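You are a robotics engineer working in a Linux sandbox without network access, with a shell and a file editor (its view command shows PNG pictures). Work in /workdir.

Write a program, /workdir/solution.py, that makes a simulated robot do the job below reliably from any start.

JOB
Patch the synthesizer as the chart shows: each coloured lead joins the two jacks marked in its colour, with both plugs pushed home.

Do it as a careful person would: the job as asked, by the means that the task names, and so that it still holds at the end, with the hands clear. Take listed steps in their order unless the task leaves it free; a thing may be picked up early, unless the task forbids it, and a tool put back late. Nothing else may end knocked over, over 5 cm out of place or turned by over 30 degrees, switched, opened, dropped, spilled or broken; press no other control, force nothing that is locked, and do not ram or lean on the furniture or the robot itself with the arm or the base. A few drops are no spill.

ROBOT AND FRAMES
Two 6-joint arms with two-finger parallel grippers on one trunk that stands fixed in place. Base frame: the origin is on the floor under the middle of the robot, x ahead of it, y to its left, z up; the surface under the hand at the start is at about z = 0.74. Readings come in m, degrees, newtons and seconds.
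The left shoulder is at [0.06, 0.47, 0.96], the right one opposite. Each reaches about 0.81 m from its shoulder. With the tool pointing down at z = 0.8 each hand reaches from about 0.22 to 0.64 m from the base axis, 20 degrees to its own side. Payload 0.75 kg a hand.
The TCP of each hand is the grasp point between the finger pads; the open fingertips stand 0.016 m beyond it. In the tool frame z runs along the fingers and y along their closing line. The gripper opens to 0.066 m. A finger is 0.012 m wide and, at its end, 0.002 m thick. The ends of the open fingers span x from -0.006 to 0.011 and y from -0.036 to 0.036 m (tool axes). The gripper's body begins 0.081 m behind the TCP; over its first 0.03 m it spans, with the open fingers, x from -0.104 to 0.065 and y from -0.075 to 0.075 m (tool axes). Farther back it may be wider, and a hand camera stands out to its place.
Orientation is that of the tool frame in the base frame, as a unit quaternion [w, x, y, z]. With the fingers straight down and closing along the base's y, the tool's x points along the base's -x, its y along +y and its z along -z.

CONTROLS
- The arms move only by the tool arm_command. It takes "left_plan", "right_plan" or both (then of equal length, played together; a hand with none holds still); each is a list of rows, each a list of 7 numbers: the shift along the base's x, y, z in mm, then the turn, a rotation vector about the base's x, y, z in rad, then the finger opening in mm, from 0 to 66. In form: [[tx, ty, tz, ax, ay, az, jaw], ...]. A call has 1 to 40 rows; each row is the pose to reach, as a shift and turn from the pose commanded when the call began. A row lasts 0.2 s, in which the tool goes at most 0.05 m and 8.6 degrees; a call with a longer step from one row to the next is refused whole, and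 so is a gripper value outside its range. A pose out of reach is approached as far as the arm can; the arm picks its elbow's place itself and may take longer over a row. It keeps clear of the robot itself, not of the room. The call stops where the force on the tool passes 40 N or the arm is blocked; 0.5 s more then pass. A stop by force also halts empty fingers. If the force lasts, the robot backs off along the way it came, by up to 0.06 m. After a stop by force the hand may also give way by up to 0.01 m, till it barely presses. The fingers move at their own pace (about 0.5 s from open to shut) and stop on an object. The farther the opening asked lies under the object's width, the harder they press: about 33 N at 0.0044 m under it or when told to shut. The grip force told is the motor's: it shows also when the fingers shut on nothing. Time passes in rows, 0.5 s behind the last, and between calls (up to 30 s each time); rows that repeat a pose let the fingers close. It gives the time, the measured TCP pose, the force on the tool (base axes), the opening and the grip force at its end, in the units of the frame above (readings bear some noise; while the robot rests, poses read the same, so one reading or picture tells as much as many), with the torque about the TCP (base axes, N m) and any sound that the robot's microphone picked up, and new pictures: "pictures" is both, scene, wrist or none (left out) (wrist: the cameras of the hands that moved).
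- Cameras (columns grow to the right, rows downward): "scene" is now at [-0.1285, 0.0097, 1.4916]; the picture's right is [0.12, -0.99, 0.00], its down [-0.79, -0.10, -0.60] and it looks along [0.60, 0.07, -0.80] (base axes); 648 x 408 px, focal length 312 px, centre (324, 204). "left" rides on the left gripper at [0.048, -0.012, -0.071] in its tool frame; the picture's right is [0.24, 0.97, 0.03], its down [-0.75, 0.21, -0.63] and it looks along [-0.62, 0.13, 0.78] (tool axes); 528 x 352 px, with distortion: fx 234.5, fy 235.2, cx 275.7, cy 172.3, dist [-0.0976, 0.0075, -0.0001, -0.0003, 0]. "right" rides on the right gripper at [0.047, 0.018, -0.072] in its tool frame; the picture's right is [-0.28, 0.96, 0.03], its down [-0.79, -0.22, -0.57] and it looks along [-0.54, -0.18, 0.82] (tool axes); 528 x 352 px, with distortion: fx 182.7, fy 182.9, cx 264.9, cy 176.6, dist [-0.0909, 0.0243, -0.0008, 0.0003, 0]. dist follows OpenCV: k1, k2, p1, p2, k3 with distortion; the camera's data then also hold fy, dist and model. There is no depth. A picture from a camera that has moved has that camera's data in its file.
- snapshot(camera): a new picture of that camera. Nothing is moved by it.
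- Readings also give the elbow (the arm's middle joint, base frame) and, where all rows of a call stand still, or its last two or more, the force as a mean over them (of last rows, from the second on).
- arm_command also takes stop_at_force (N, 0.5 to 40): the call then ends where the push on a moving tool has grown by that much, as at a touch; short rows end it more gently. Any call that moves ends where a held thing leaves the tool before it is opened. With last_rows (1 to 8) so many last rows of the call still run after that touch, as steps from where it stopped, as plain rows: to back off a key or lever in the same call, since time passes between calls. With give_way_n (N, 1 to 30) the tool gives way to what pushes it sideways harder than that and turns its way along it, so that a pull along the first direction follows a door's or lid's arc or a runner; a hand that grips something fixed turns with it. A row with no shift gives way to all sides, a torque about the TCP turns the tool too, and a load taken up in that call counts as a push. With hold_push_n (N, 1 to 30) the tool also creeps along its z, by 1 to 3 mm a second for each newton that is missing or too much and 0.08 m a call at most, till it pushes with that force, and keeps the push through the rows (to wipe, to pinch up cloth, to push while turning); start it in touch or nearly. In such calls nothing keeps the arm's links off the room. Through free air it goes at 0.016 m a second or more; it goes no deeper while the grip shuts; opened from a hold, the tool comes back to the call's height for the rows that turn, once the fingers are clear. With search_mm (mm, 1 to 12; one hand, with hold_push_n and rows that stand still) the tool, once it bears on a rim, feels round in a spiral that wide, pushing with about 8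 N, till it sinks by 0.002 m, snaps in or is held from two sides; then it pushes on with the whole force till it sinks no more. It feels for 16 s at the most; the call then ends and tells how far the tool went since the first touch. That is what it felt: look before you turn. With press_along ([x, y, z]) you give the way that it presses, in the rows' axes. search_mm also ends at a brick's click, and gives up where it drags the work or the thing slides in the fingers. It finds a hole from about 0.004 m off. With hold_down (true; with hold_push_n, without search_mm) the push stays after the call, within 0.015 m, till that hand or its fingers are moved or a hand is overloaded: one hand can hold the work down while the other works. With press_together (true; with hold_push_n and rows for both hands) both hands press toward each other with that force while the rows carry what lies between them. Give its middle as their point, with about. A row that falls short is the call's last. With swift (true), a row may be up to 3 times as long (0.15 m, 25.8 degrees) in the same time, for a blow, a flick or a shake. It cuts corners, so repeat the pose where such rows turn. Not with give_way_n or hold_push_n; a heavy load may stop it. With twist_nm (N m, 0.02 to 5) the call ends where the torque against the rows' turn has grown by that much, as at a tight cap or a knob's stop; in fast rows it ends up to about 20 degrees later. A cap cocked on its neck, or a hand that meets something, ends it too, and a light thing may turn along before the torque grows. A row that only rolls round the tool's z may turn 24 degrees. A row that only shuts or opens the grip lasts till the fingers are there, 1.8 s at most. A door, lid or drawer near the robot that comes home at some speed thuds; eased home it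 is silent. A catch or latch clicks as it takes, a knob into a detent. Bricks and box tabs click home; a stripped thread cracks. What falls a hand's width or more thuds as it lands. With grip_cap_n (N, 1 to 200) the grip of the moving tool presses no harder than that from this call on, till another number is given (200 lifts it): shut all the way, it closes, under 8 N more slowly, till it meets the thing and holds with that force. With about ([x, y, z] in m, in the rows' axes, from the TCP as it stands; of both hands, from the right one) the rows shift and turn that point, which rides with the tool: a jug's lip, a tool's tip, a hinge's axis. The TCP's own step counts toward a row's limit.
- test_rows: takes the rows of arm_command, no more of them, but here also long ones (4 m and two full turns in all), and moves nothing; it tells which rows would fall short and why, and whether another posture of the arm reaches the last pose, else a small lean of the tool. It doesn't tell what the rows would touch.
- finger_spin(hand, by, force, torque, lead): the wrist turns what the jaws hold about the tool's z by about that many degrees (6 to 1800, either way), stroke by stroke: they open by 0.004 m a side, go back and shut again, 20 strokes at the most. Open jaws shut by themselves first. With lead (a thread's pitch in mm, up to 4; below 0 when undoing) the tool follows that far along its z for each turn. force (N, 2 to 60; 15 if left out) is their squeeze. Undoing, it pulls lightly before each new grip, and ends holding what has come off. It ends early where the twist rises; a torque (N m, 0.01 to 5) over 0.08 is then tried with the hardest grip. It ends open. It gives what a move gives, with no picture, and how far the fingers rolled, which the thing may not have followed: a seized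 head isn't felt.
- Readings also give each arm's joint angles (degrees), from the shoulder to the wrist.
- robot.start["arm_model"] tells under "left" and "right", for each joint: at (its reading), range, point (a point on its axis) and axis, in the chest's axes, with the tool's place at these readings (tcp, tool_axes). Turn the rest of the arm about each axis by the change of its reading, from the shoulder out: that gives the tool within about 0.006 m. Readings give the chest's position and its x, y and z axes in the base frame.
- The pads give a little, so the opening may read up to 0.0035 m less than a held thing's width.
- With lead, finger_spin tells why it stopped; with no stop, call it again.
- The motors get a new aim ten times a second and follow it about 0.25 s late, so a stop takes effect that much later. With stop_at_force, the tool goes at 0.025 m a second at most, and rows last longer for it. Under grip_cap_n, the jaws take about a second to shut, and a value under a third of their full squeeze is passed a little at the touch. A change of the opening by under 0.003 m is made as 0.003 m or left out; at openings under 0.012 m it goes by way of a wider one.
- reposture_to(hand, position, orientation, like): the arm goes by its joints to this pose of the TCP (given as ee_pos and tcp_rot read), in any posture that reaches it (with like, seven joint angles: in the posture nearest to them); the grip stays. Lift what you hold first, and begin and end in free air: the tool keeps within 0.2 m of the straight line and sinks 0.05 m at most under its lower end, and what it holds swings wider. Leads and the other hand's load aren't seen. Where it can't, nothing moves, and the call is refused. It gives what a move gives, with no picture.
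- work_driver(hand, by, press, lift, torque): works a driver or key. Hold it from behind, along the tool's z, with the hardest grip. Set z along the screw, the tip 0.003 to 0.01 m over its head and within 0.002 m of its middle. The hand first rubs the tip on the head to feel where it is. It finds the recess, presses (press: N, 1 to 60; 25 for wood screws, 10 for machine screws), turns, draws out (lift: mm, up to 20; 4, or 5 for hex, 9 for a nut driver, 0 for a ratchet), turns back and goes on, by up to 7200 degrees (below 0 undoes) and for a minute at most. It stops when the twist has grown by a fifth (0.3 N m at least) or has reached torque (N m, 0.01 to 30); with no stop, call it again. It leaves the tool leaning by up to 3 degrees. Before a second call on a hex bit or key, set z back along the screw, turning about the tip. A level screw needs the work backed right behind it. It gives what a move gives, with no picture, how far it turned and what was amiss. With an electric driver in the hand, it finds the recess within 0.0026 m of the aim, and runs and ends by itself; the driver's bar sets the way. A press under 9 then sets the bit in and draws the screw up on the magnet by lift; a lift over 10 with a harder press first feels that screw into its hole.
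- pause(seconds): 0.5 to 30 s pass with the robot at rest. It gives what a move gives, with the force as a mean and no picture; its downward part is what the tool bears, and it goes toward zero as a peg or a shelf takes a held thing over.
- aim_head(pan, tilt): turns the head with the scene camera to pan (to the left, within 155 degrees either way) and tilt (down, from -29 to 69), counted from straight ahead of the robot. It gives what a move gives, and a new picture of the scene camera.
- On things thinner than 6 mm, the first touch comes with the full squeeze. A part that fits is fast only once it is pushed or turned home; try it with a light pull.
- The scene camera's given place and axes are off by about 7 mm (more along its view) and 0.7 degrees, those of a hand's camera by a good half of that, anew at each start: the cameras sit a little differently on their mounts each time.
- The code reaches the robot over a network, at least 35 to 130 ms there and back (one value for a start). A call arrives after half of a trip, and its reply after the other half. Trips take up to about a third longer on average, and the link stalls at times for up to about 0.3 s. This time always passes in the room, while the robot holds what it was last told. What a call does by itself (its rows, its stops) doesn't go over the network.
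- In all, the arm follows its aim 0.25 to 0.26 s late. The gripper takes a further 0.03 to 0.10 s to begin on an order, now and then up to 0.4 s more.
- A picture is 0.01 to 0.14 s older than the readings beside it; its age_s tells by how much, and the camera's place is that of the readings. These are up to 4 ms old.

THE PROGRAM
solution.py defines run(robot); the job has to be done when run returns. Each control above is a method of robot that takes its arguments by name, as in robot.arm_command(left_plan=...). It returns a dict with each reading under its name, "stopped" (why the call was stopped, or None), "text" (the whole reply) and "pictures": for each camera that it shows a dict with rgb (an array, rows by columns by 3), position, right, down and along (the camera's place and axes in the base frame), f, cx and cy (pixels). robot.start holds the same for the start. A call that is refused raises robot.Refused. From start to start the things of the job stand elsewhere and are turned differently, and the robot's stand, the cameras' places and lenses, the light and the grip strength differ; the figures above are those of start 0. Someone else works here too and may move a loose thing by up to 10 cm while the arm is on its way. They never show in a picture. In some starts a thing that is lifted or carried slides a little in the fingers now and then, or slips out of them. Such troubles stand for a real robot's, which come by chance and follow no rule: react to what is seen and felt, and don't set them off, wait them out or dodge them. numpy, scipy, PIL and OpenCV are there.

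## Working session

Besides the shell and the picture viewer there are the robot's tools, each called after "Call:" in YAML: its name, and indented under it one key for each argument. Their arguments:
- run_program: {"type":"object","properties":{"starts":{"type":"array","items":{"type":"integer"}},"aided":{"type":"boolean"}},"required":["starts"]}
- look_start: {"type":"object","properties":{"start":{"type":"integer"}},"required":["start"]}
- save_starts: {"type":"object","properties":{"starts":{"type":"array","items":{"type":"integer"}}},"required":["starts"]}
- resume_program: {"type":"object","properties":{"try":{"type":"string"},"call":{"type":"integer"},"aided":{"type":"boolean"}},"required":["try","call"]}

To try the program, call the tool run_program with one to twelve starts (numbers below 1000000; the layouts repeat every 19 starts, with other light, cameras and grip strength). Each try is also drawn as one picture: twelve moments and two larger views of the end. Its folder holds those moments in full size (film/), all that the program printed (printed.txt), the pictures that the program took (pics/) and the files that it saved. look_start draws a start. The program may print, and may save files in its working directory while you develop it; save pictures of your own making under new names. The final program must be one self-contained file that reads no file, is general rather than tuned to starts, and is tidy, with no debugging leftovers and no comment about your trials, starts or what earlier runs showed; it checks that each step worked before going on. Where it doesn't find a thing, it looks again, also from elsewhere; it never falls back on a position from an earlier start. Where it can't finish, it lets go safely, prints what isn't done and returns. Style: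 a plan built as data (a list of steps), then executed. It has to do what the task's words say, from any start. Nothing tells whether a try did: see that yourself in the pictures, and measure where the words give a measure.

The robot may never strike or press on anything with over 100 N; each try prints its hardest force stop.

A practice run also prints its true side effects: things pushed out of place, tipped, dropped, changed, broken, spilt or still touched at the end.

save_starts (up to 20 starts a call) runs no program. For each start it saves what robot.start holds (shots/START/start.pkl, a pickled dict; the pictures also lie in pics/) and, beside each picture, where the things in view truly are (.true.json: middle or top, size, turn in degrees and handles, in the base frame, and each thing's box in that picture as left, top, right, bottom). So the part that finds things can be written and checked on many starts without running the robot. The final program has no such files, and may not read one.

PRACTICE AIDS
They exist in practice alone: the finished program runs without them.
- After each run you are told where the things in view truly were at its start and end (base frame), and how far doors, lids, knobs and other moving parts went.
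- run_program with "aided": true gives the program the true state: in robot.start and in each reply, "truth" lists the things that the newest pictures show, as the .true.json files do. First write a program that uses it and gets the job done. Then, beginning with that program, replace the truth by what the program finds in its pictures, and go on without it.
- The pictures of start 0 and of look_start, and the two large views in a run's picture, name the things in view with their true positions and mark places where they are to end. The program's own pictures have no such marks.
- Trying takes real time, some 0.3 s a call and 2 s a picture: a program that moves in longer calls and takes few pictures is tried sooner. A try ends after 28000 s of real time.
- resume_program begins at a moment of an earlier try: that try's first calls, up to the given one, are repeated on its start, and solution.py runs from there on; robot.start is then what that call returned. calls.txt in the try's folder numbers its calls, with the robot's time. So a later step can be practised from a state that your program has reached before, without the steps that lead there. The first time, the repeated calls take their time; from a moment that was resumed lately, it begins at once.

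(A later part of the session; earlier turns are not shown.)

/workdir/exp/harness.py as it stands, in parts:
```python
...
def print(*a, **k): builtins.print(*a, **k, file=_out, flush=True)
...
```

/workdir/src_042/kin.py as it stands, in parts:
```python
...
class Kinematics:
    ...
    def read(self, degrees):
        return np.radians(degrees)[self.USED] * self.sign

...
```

View /workdir/v/a.png

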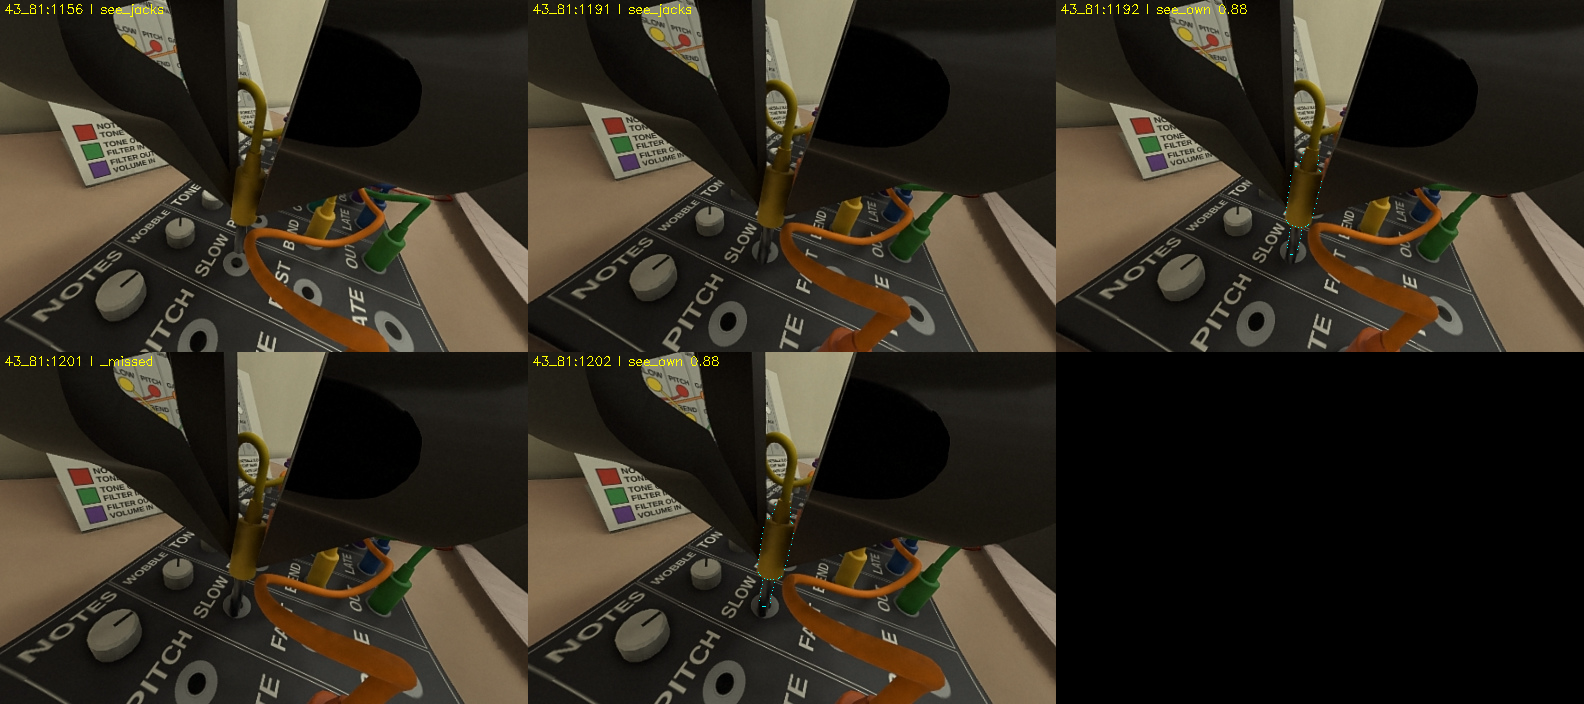

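```bash
cd /workdir && grep -n "class Trouble" -A8 src/kin.py && grep -n "attempt" src/*.py | head -30 && wc -l src/*.py
```

```text
18:class Trouble(Exception):
19-    """A step did not work."""
20-
21-
22-def length(v):
23-    return np.linalg.norm(v, axis=-1)
24-
25-
26-def unit(v):
src/plan.py:53:            attempt(let_go, rig, arm, 25)
src/plan.py:54:        attempt(drop_cable, rig, arm)
src/plan.py:56:            attempt(withdraw, rig, arm, 2)
src/plan.py:58:        attempt(rig.fix_aim, arm)
src/plan.py:63:        attempt(let_go, rig, min(rig.arms, key=lambda arm: arm.tool[2, 3]), WIDE)
src/plan.py:65:        if arm.hold and not attempt(put_down, rig, arm):
src/plan.py:66:            attempt(let_go, rig, arm, WIDE)
src/plan.py:80:        if not (attempt(action, rig, *arguments) and attempt(rig.check_holds)):
src/plan.py:97:    if plan and not attempt(travel, rig, {arm: parked(arm) for arm in rig.arms}):
src/seat.py:111:        for attempt, aside in enumerate(DIPS @ about(Z, -self.forward)):
src/seat.py:114:                self.aim -= miss @ self.steer * (0.5 if attempt + rehearsal else 0.9)
src/seat.py:126:            error = sight / sight[2] * np.clip(self.tip[2] + 0.0005, -0.002, 0.003) * 0.8 / (1 + attempt) ** 2
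src/seat.py:177:            attempt(self.push, min(26 + effort, 32), 4 + effort + self.tries ** 2)
   189 src/arm.py
   113 src/calib.py
    61 src/cam.py
    72 src/chart.py
    57 src/colour.py
   286 src/hand.py
   197 src/kin.py
   144 src/panel.py
   247 src/pick.py
   101 src/plan.py
   219 src/plug.py
   294 src/room.py
   302 src/seat.py
  2282 total
```

```bash
cd /workdir && python - <<'E'
p='src/kin.py'
s=open(p).read()
s=s.replace('''    """A step did not work."""

''','''    """A step did not work."""


def attempt(action, *arguments):
    """Do an action, and tell whether it worked."""
    try:
        action(*arguments)
    except Trouble as trouble:
        print("Trouble:", trouble)
        return False
    return True

''',1)
open(p,'w').write(s)
E
cat src/plan.py src/seat.py
```

```text
# ---------------------------------------------------------------------------------------------- the plan

Step = namedtuple("Step", "colour jacks later")    # join these jacks with this lead, and keep it off the later ones


def make_plan(pairs):
    """The steps, from right to left and from front to back. The left arm plugs in wherever it reaches, so the loops,
    which the right hand lays toward itself, stay behind the work."""
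    def rank(colour):
        jacks = JACKS[list(pairs[colour])]
        return round(jacks.sum(axis=0) @ [1.2, 1, 0], 3), jacks[:, 1].min()

    order = sorted(pairs, key=rank)
    return [Step(colour, pairs[colour], [jack for other in order[i + 1:] for jack in pairs[other]]) for i, colour in enumerate(order)]


def assign(rig, step):
    """The arm that does a step's plugging, and its jacks: first the one toward the other arm."""
    def cost(arm):
        return sum(plan_seating(rig, arm, jack)[1] for jack in step.jacks) - 0.5 * arm.side

    worker = min(rig.arms, key=cost)
    return worker, sorted(step.jacks, key=lambda jack: rig.room.jacks[jack, 1] * worker.side)


def advance(rig, step, worker, jacks, failures):
    """The next action that a step needs, going by what the hands hold, and its arguments; None once it is done."""
    helper, jacks = rig.other(worker), [jack for jack in jacks if jack not in rig.room.seated]
    if worker.hold is READY:
        aid = catch_other_end if len(jacks) == 2 else take_cable
        return (plug_in, worker, step.colour, jacks[0]) if helper.hold or failures[aid] > 4 else (aid, worker, step.colour)
    if helper.hold is BY_CABLE:
        return lay_cable, helper, step.later
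    if not jacks:
        return None,
    if worker.hold and helper.hold:
        return let_go, worker, WIDE
    if helper.hold:
        return hand_over, helper, step.colour, READY, plan_seating(rig, worker, jacks[0])[0][1]
    if worker.hold:
        return hand_over, worker, step.colour, BY_PIN, PIN_SLANT
    if len(jacks) == 1 and failures[pick_up] > 1 + failures[unplug]:
        return unplug, worker, step.colour
    return pick_up, step.colour, worker


def recover(rig):
    """After a trouble: note what the hands still hold, and take them back into free air."""
    for arm in rig.arms:
        if arm.hold and not arm.grips(arm.hold):
            attempt(let_go, rig, arm, 25)
        attempt(drop_cable, rig, arm)
        if arm.tool[2, 3] < rig.room.panel[2, 3] + 0.12 or arm.stuck:
            attempt(withdraw, rig, arm, 2)
        arm.aim_known, arm.stuck = arm.aim_known and not arm.stuck, False
        attempt(rig.fix_aim, arm)


def empty_hands(rig):
    if all(arm.hold for arm in rig.arms):
        attempt(let_go, rig, min(rig.arms, key=lambda arm: arm.tool[2, 3]), WIDE)
    for arm in rig.arms:
        if arm.hold and not attempt(put_down, rig, arm):
            attempt(let_go, rig, arm, WIDE)
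            recover(rig)


def carry_out(rig, step):
    """Work on a step until both its plugs are in, or too much has gone wrong."""
    rig.room.lead, failures, (worker, jacks) = step.colour, Counter(), assign(rig, step)
    while sum(failures.values()) < 16 and failures[pick_up] < 7:
        action, *arguments = advance(rig, step, worker, jacks, failures)
        if action is None:
            return
        rig.retries = failures[action]
        if action is unplug:
            failures[unplug], failures[catch_other_end] = failures[unplug] + 1, 1
        if not (attempt(action, rig, *arguments) and attempt(rig.check_holds)):
            failures[action] += 1
            recover(rig)
            if action is hand_over and failures[action] % 5 == 0:
                empty_hands(rig)
    empty_hands(rig)


def run(robot):
    rig, plan = Rig(robot), []
    try:
        survey_room(rig)
        plan = make_plan(study_chart(rig))
    except Trouble as trouble:
        print("Not done: no lead is patched, as", trouble)
    for step in plan + plan:    # the second round takes up what the first had to leave
        carry_out(rig, step)
    if plan and not attempt(travel, rig, {arm: parked(arm) for arm in rig.arms}):
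        recover(rig)
    for step in plan:
        if any(jack not in rig.room.seated or jack in rig.room.loose for jack in step.jacks):
            print("Not done: the %s lead is not home in both its jacks" % step.colour)


# ---------------------------------------------------------------------------------------------- plugging in

DIPS = np.array([(0, 0, 0), (0, 0, 0), (2, 0, 0), (-2, 0, 0), (0, 1.8, 0), (0, -1.8, 0)]) / 1000    # ahead and left of the aim
FIRST_PUSH = 14.0    # N


def plan_seating(rig, arm, jack, held=None):
    """The heading and slant with which an arm best plugs into a jack, facing the other arm, and their cost."""
    room, wish = rig.room, -0.9 * arm.side + 0.5 * np.sin(2.1 * rig.room.tries[jack])

    def cost(v):
        home = room.home(jack, v[:, 0])
        tool = grasp(home, READY, v[:, 1]) if held is None else home @ inverse(held)
        return (arm_crowding(room, arm, arm.kin.solve(tool), 22, wading=0.05) + arm.kin.strain(arm.kin.solve(shifted(tool, UP * 0.1)))
                + ((v[:, 0] - wish) / 0.8) ** 2 + ((v[:, 1] - 0.4) / 0.15) ** 2)

    return minimise(cost, [bearing(room.jacks[jack] - arm.kin.shoulder), 0.4], [0.7, 0.12], 200, 5)


class Seating:
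    """One plug's way into one jack."""

    def __init__(self, rig, arm, colour, jack):
        self.rig, self.arm, self.colour, self.pin = rig, arm, colour, PIN_LENGTH * rig.room.size
        self.forward, self.slant = plan_seating(rig, arm, jack, arm.held)[0][0], min(np.arcsin(arm.held[0, 2]), 0.46)
        self.tries = rig.room.tries[jack]
        self.home = rig.room.home(jack, self.forward)
        self.fix = pose()                    # turns the arm's own idea of a pose into the true one
        self.aim, self.steer = None, None    # joint aims with the tip at the jack's mouth, and their change as it shifts
        self.entry = None                    # the tool's pose as the tip came to the panel

    def over(self, height, aside=0.0):
        """The tool pose with the plug's tip this high over the jack."""
        return inverse(self.fix) @ shifted(self.home, UP * (self.pin + height) + aside) @ inverse(self.arm.held)

    def waiting(self):
        """Joint angles well above the jack."""
        highs = self.arm.kin.solve(np.array([self.over(0.09), self.over(0.07)]))
        return highs[np.argmin(self.arm.kin.strain(highs) + [0, 2])]

    @property
    def tip(self):
        return apply(self.fix @ self.arm.tool @ self.arm.held, UP * self.pin) - self.home[:3, 3]

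    def see_jacks(self):
        view = self.rig.look(self.arm)
        seen = sight_panel(view.at(self.fix @ view.place), self.rig.room.panel, self.rig.room.size, (0.005, 0.003))
        if seen:
            self.fix = seen[0].place @ inverse(view.place)

    def cable_near(self):
        """Whether the newest picture shows a coloured cable over the jack's ring."""
        ring = apply(inverse(self.fix), self.home[:3, 3] + UP * 0.002 + heading(np.arange(40) * np.pi / 20) * 0.0075)
        rgb = sample(cv2.blur(self.arm.view.rgb, (3, 3)), self.arm.view.project(ring)) * self.arm.tint.gain
        return np.mean((length(chroma(rgb)) > 0.25) & (rgb.max(axis=1) > 35)) > 0.06

    def firm(self, play=0.0009):
        """Where the plug is seen in the fingers; None if it has slid."""
        held, slid = see_held(self.rig, self.arm, self.colour)
        return held if (0.002 if slid is None else slid) < play * (1 + self.tries) else None

    def stir(self):
        """Come down in circles, to part the cables that pass over the jack; the plug's body would take them down with it."""
        circles = zip(np.linspace(0.04, 0.008, 36), heading(self.forward + np.arange(36) * np.pi / 6) * 0.013)
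        self.rig.go(self.arm, *[self.over(*place) for place in circles], self.over(0.012), speed=0.04, free=False)
        self.rig.go(self.arm, self.over(0.008))

    def brush(self, reach, height):
        """Push cables that lie on the panel away from the jack with the plug's tip, in strokes to all sides."""
        for way in heading(self.forward + np.arange(5) * 0.8 * np.pi):
            self.rig.go(self.arm, self.over(0.012), self.over(height), speed=0.04)
            self.rig.go(self.arm, self.over(height, way * reach), speed=0.025, free=False)
            self.rig.go(self.arm, self.over(0.012, way * reach))
        self.rig.go(self.arm, self.over(0.014), self.over(0.007), speed=0.04)

    def take_aim(self):
        """Come down over the jack and clear it. Work out how to steer the tip from there with the sticky waist at rest."""
        arm = self.arm
        self.rig.go(arm, self.over(0.04))
        held = self.firm()
        if held is None:
            return False
        arm.held = held
        self.see_jacks()
        self.stir()
        self.see_jacks()
        for reach, anyway in ((0.014, False), (0.023, self.tries)):
            if anyway or self.cable_near():
                self.brush(reach, 0.0015 + 0.0005 * (self.tries % 3))
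                self.see_jacks()
                if self.firm(0.0025) is None:
                    return False
        axes, pivots = arm.kin.axes(arm.q)
        slope = np.hstack([np.cross(axes, apply(arm.tool @ arm.held, UP * self.pin) - pivots), 0.02 * axes])
        self.steer = np.pad(np.linalg.pinv(slope[1:])[:3], ((0, 0), (1, 0)))
        self.aim = np.r_[arm.reading[0], arm.kin.solve(arm.aim)[1:]] - self.tip @ self.steer
        return True

    def stroke(self, aside, height):
        """Rise and come straight down to a height; tell what the tip missed that place by."""
        heights = np.r_[0.008, 0.02, np.linspace(0.02, height, 4 + (height < 0))]
        self.rig.command({self.arm: self.arm.kin.forward(self.aim + (aside + np.outer(heights, UP)) @ self.steer)})
        self.entry = shifted(self.arm.tool, -UP * self.tip[2])
        return self.tip - aside - UP * height

    def find_hole(self):
        """Dip the tip into the jack, after rehearsing the stroke in the air. Dragged, it would turn the plug in the fingers."""
        arm, self.rig.snapped = self.arm, False
        for attempt, aside in enumerate(DIPS @ about(Z, -self.forward)):
            for rehearsal in range(5):
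                miss = self.stroke(aside, 0.006)
                self.aim -= miss @ self.steer * (0.5 if attempt + rehearsal else 0.9)
                if length(miss * [1, 1, 0.4]) < 0.0007:
                    break
            self.stroke(aside, -0.002)
            for force in (6.0, 9.0, 12.0):
                self.press([force] * 2)
                if self.tip[2] < -0.006:
                    self.press([FIRST_PUSH] * 2)
                    return self.tip[2] < -0.0105
            if self.firm(0.0015) is None:
                break
            sight = apply(arm.tool @ arm.held, UP * self.pin) - arm.view.eye
            error = sight / sight[2] * np.clip(self.tip[2] + 0.0005, -0.002, 0.003) * 0.8 / (1 + attempt) ** 2
            arm.held, self.aim = shifted(arm.held, -error @ arm.tool[:3, :3]), self.aim + error @ self.steer
        return False

    def press(self, newtons, rocking=0.0):
        """Push down with these forces, one a row, while rocking the plug about the jack."""
        place = apply(inverse(self.fix), self.home[:3, 3])
        leans = rocking * heading(np.arange(len(newtons)) * 0.8) * np.hanning(len(newtons))[:, None] ** 0.3
        tool = shifted(self.entry, UP * (self.tip[2] - 0.002 * (newtons[-1] > 0 > self.tip[2] + 0.003)))
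        path = self.arm.kin.solve(pose(turn(leans), place) @ shifted(tool, -place))
        self.rig.play({self.arm: path}, np.outer(newtons, self.arm.kin.torques(path[0], place, -UP)))

    def push(self, limit, extra):
        """Push harder, up to `limit` (N), while the plug does not go on, until it is heard to snap in. Over the last
        stretch, where a cable may be caught under its body, push only by `extra` (N) harder."""
        force, most, stalls, gone = FIRST_PUSH, np.inf, 0, np.inf
        for _ in range(16):
            left = self.tip[2] + self.pin
            if self.rig.snapped or stalls > 1 or left < -0.004 or length(self.tip[:2]) > 0.007:
                break
            most = min(most, force + extra) if left < 0.006 else most
            if gone < 0.002:
                spare = limit - max(force + 2, length(self.arm.force))
                stalls += (spare < 4 or force == most) and gone < 0.001
                force = min(force + min(4, spare), most)
            self.press([force] * (10 if stalls else 2), 0.015 * stalls)
            gone = left - self.tip[2] - self.pin
        if self.rig.snapped:
            self.press([np.clip(force, FIRST_PUSH + 3, 25)] * (4 if force < 20 else 12), 0.02 * (force > 20))
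        self.press(np.linspace(force, 0, 5)[1:])

    def see_standing(self):
        """The pose, by the arm's own idea, of the plug that stands in the jack between the fingers, or None."""
        guess = inverse(self.fix @ self.arm.tool) @ shifted(self.home, UP * 0.003)
        plug = see_own(self.rig, self.arm, self.colour, guess, [0.003, 0.003, 0.0007, 0.001, 0.006])
        return None if plug is None else self.arm.tool @ plug

    def take_anew(self):
        """Grip the plug afresh where it stands. That eases it if it is jammed, and undoes any slide of the fingers."""
        rig, arm, plug = self.rig, self.arm, self.see_standing()
        let_go(rig, arm, 23)
        rig.fix_aim(arm)
        plug = inverse(self.fix) @ shifted(self.home, UP * max(self.tip[2] + self.pin, 0.003)) if plug is None else plug
        rig.go(arm, grasp(shifted(plug, -UP * 0.001), READY, self.slant), free=False)
        close_on(rig, arm, READY, plug, UP)
        self.entry = shifted(arm.tool, -UP * self.tip[2])

    def push_home(self):
        """Push with one fresh grip after another for as long as the plug gets deeper; tell whether it has snapped in."""
        heights = [np.inf] * 2
        for effort in range(0, 28, 4):
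            attempt(self.push, min(26 + effort, 32), 4 + effort + self.tries ** 2)
            if self.rig.snapped:
                return True
            self.take_anew()
            heights.append(self.tip[2])
            if heights[-1] > heights[-3] - 0.001:
                break
        return False

    def pull_out(self):
        """Rock the plug out of the jack; the fingers may slip off on the way."""
        rig, arm = self.rig, self.arm
        for _ in range(3):
            tool = arm.tool
            for force in np.arange(10, 26, 3):
                if self.tip[2] < -0.012 and arm.grips(READY):
                    self.press([-force] * 12, 0.025)
            if self.tip[2] > -0.012 and arm.grips(READY):
                rig.go(arm, self.over(0.014), free=False)
            if not arm.grips(READY):
                let_go(rig, arm, 23)
            elif self.tip[2] > 0.002:
                return True
            rig.go(arm, shifted(tool, UP * 0.006), free=False)
            self.take_anew()
        return False


def drop_cable(rig, helper):
    if helper.hold is BY_CABLE:
        let_go(rig, helper, BY_CABLE.jaw)
        withdraw(rig, helper, 2)


def cover(ends, middles, jacks):
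    """How much a lead's loop lies over some jacks, for each of these places of its middle in the panel's frame."""
    legs = np.hstack([np.linspace(JACKS[end], middles * LEVEL, 16, axis=1) for end in ends])
    return np.exp(-length(legs[:, :, None] - JACKS[list(jacks)]).min(axis=1) / 0.015).sum(axis=1)


def lay_cable(rig, helper, later):
    """Draw the lead's loop out flat toward the front and let it go there, clear of the jacks that are needed later."""
    room, worker = rig.room, rig.other(helper)
    tails = [room.tail(room.home(jack)) for jack in room.ends]
    centre = room.jacks[room.ends].mean(axis=0)

    def cost(v):
        middles, q = upright(v), holding(helper, upright(v))
        local = apply(inverse(room.panel), v[:, :3])
        return (crowding(rig, {helper: q}, {helper: BY_CABLE.jaw}, fixed=parked(worker)) + 0.3 * length(q - helper.q) ** 2
                + excess(-room.gap(v[:, :3]), -0.04, 0.01) + ((local[:, 2] - 0.05) / 0.02) ** 2 + (middles[:, 2, 2] / 0.6) ** 2
                + sum(excess(spare, 0.02, 0.03) for spare in leg_slacks(tails, middles)) + 6 * cover(room.ends, local / room.size, later)
                + excess(unit(v[:, :3] - centre) @ room.panel[:3, 0], -0.5, 0.4))

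    values = feasible(rig, cost, [[*centre + [-0.09, 0.04 * helper.side, 0.07], 0.9 * helper.side * np.sin(a), 0.9 * np.cos(a), -helper.side * a]
                                  for a in (0.6, 1.3)], [0.03, 0.05, 0.02, 0.3, 0.3, 0.4], 500, 10)
    travel(rig, {helper: holding(helper, upright(values)), worker: parked(worker)})
    room.loops.extend(apply(inverse(room.panel), [(centre + values[:3]) / 2, values[:3]]))
    let_go(rig, helper, BY_CABLE.jaw)
    withdraw(rig, helper, 4)    # the loop may spring up round a finger


def plug_in(rig, arm, colour, jack):
    """Put the held plug into a jack and push it until it snaps home."""
    track_panel(rig)
    room, helper, seating = rig.room, rig.other(arm), Seating(rig, arm, colour, jack)
    high = seating.waiting()
    travel(rig, {arm: high, helper: plan_waiting(rig, helper, seating.home, high) if helper.hold else parked(helper)}, 0.15)
    entered = seating.take_aim() and seating.find_hole()
    snapped = entered and seating.push_home()
    if not entered or (not snapped and seating.tries < 6 and seating.pull_out()):
        room.tries[jack] += 1
        rig.go(arm, seating.over(0.04))
        drop_cable(rig, helper)
        withdraw(rig, arm, 3)
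        show_plug(rig, arm, colour)
        if seating.tries % 3 == 1:
            arm.hold = ASKEW
        raise Trouble("the %s plug does not %s" % (colour, "go home" if entered else "find its jack"))
    if not (snapped or seating.push_home()):
        room.loose.add(jack)
    room.seated[jack] = colour
    let_go(rig, arm, 23)
    rig.fix_aim(arm)
    rig.go(arm, shifted(arm.tool, UP * 0.02))
    withdraw(rig, arm, 2 if helper.hold else 4)


def unplug(rig, arm, colour):
    """Where a lead's fallen end cannot be picked up, draw its other plug out again and lift the lead by that."""
    room, jack = rig.room, rig.room.anchor
    arm.held, arm.jaw = inverse(grasp(pose(), READY, plan_seating(rig, arm, jack)[0][1])), READY.jaw
    room.tries[jack] += bool(rig.retries)
    seating = Seating(rig, arm, colour, jack)
    travel(rig, {arm: seating.waiting(), rig.other(arm): parked(rig.other(arm))})
    for height in (0.025, 0.0):
        rig.go(arm, seating.over(height))
        seating.see_jacks()
    rig.go(arm, seating.over(-seating.pin), speed=0.03, free=False)
    close_on(rig, arm, READY, inverse(seating.fix) @ seating.home, UP)
    seating.take_anew()
    if not seating.pull_out():
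        raise Trouble("the %s plug does not come out" % colour)
    del room.seated[jack]
    room.loose.discard(jack)
    lift_lead(rig, arm)
    show_plug(rig, arm, colour)


def plan_waiting(rig, helper, home, high):
    """Joint angles in which the other hand keeps the lead's second plug, or its middle, while a plug goes home."""
    room, low = rig.room, holding(rig.other(helper), home)
    if helper.hold is BY_CABLE:
        place = (home[:3, 3] + room.jacks[room.anchor]) / 2 + [-0.03, 0.09 * helper.side, 0.11]
        lean, play, wary = [0.6 * helper.side, 0.2], 0.6, 0.015
    else:
        place = home[:3, 3] + [-0.13, 0.09 * helper.side, 0.16]
        lean, play, wary = [-0.1 * helper.side, 0.5], 0.25, 0.03

    def cost(v):
        q = holding(helper, upright(v))
        return (crowding(rig, {helper: q}, wary=wary, fixed=low) + 0.5 * crowding(rig, {helper: q}, wary=wary, fixed=high)
                + excess(-droop(room, upright(v)), -0.2, 0.15) + (length(v[:, :3] - place) / 0.04) ** 2 + (length(v[:, 3:5] - lean) / play) ** 2)

    return holding(helper, upright(feasible(rig, cost, [[*place, *lean, -helper.side * a] for a in (0.6, 1.3)],
                                            [0.05, 0.05, 0.03, 0.3, 0.3, 0.4], 400, 10)))
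```

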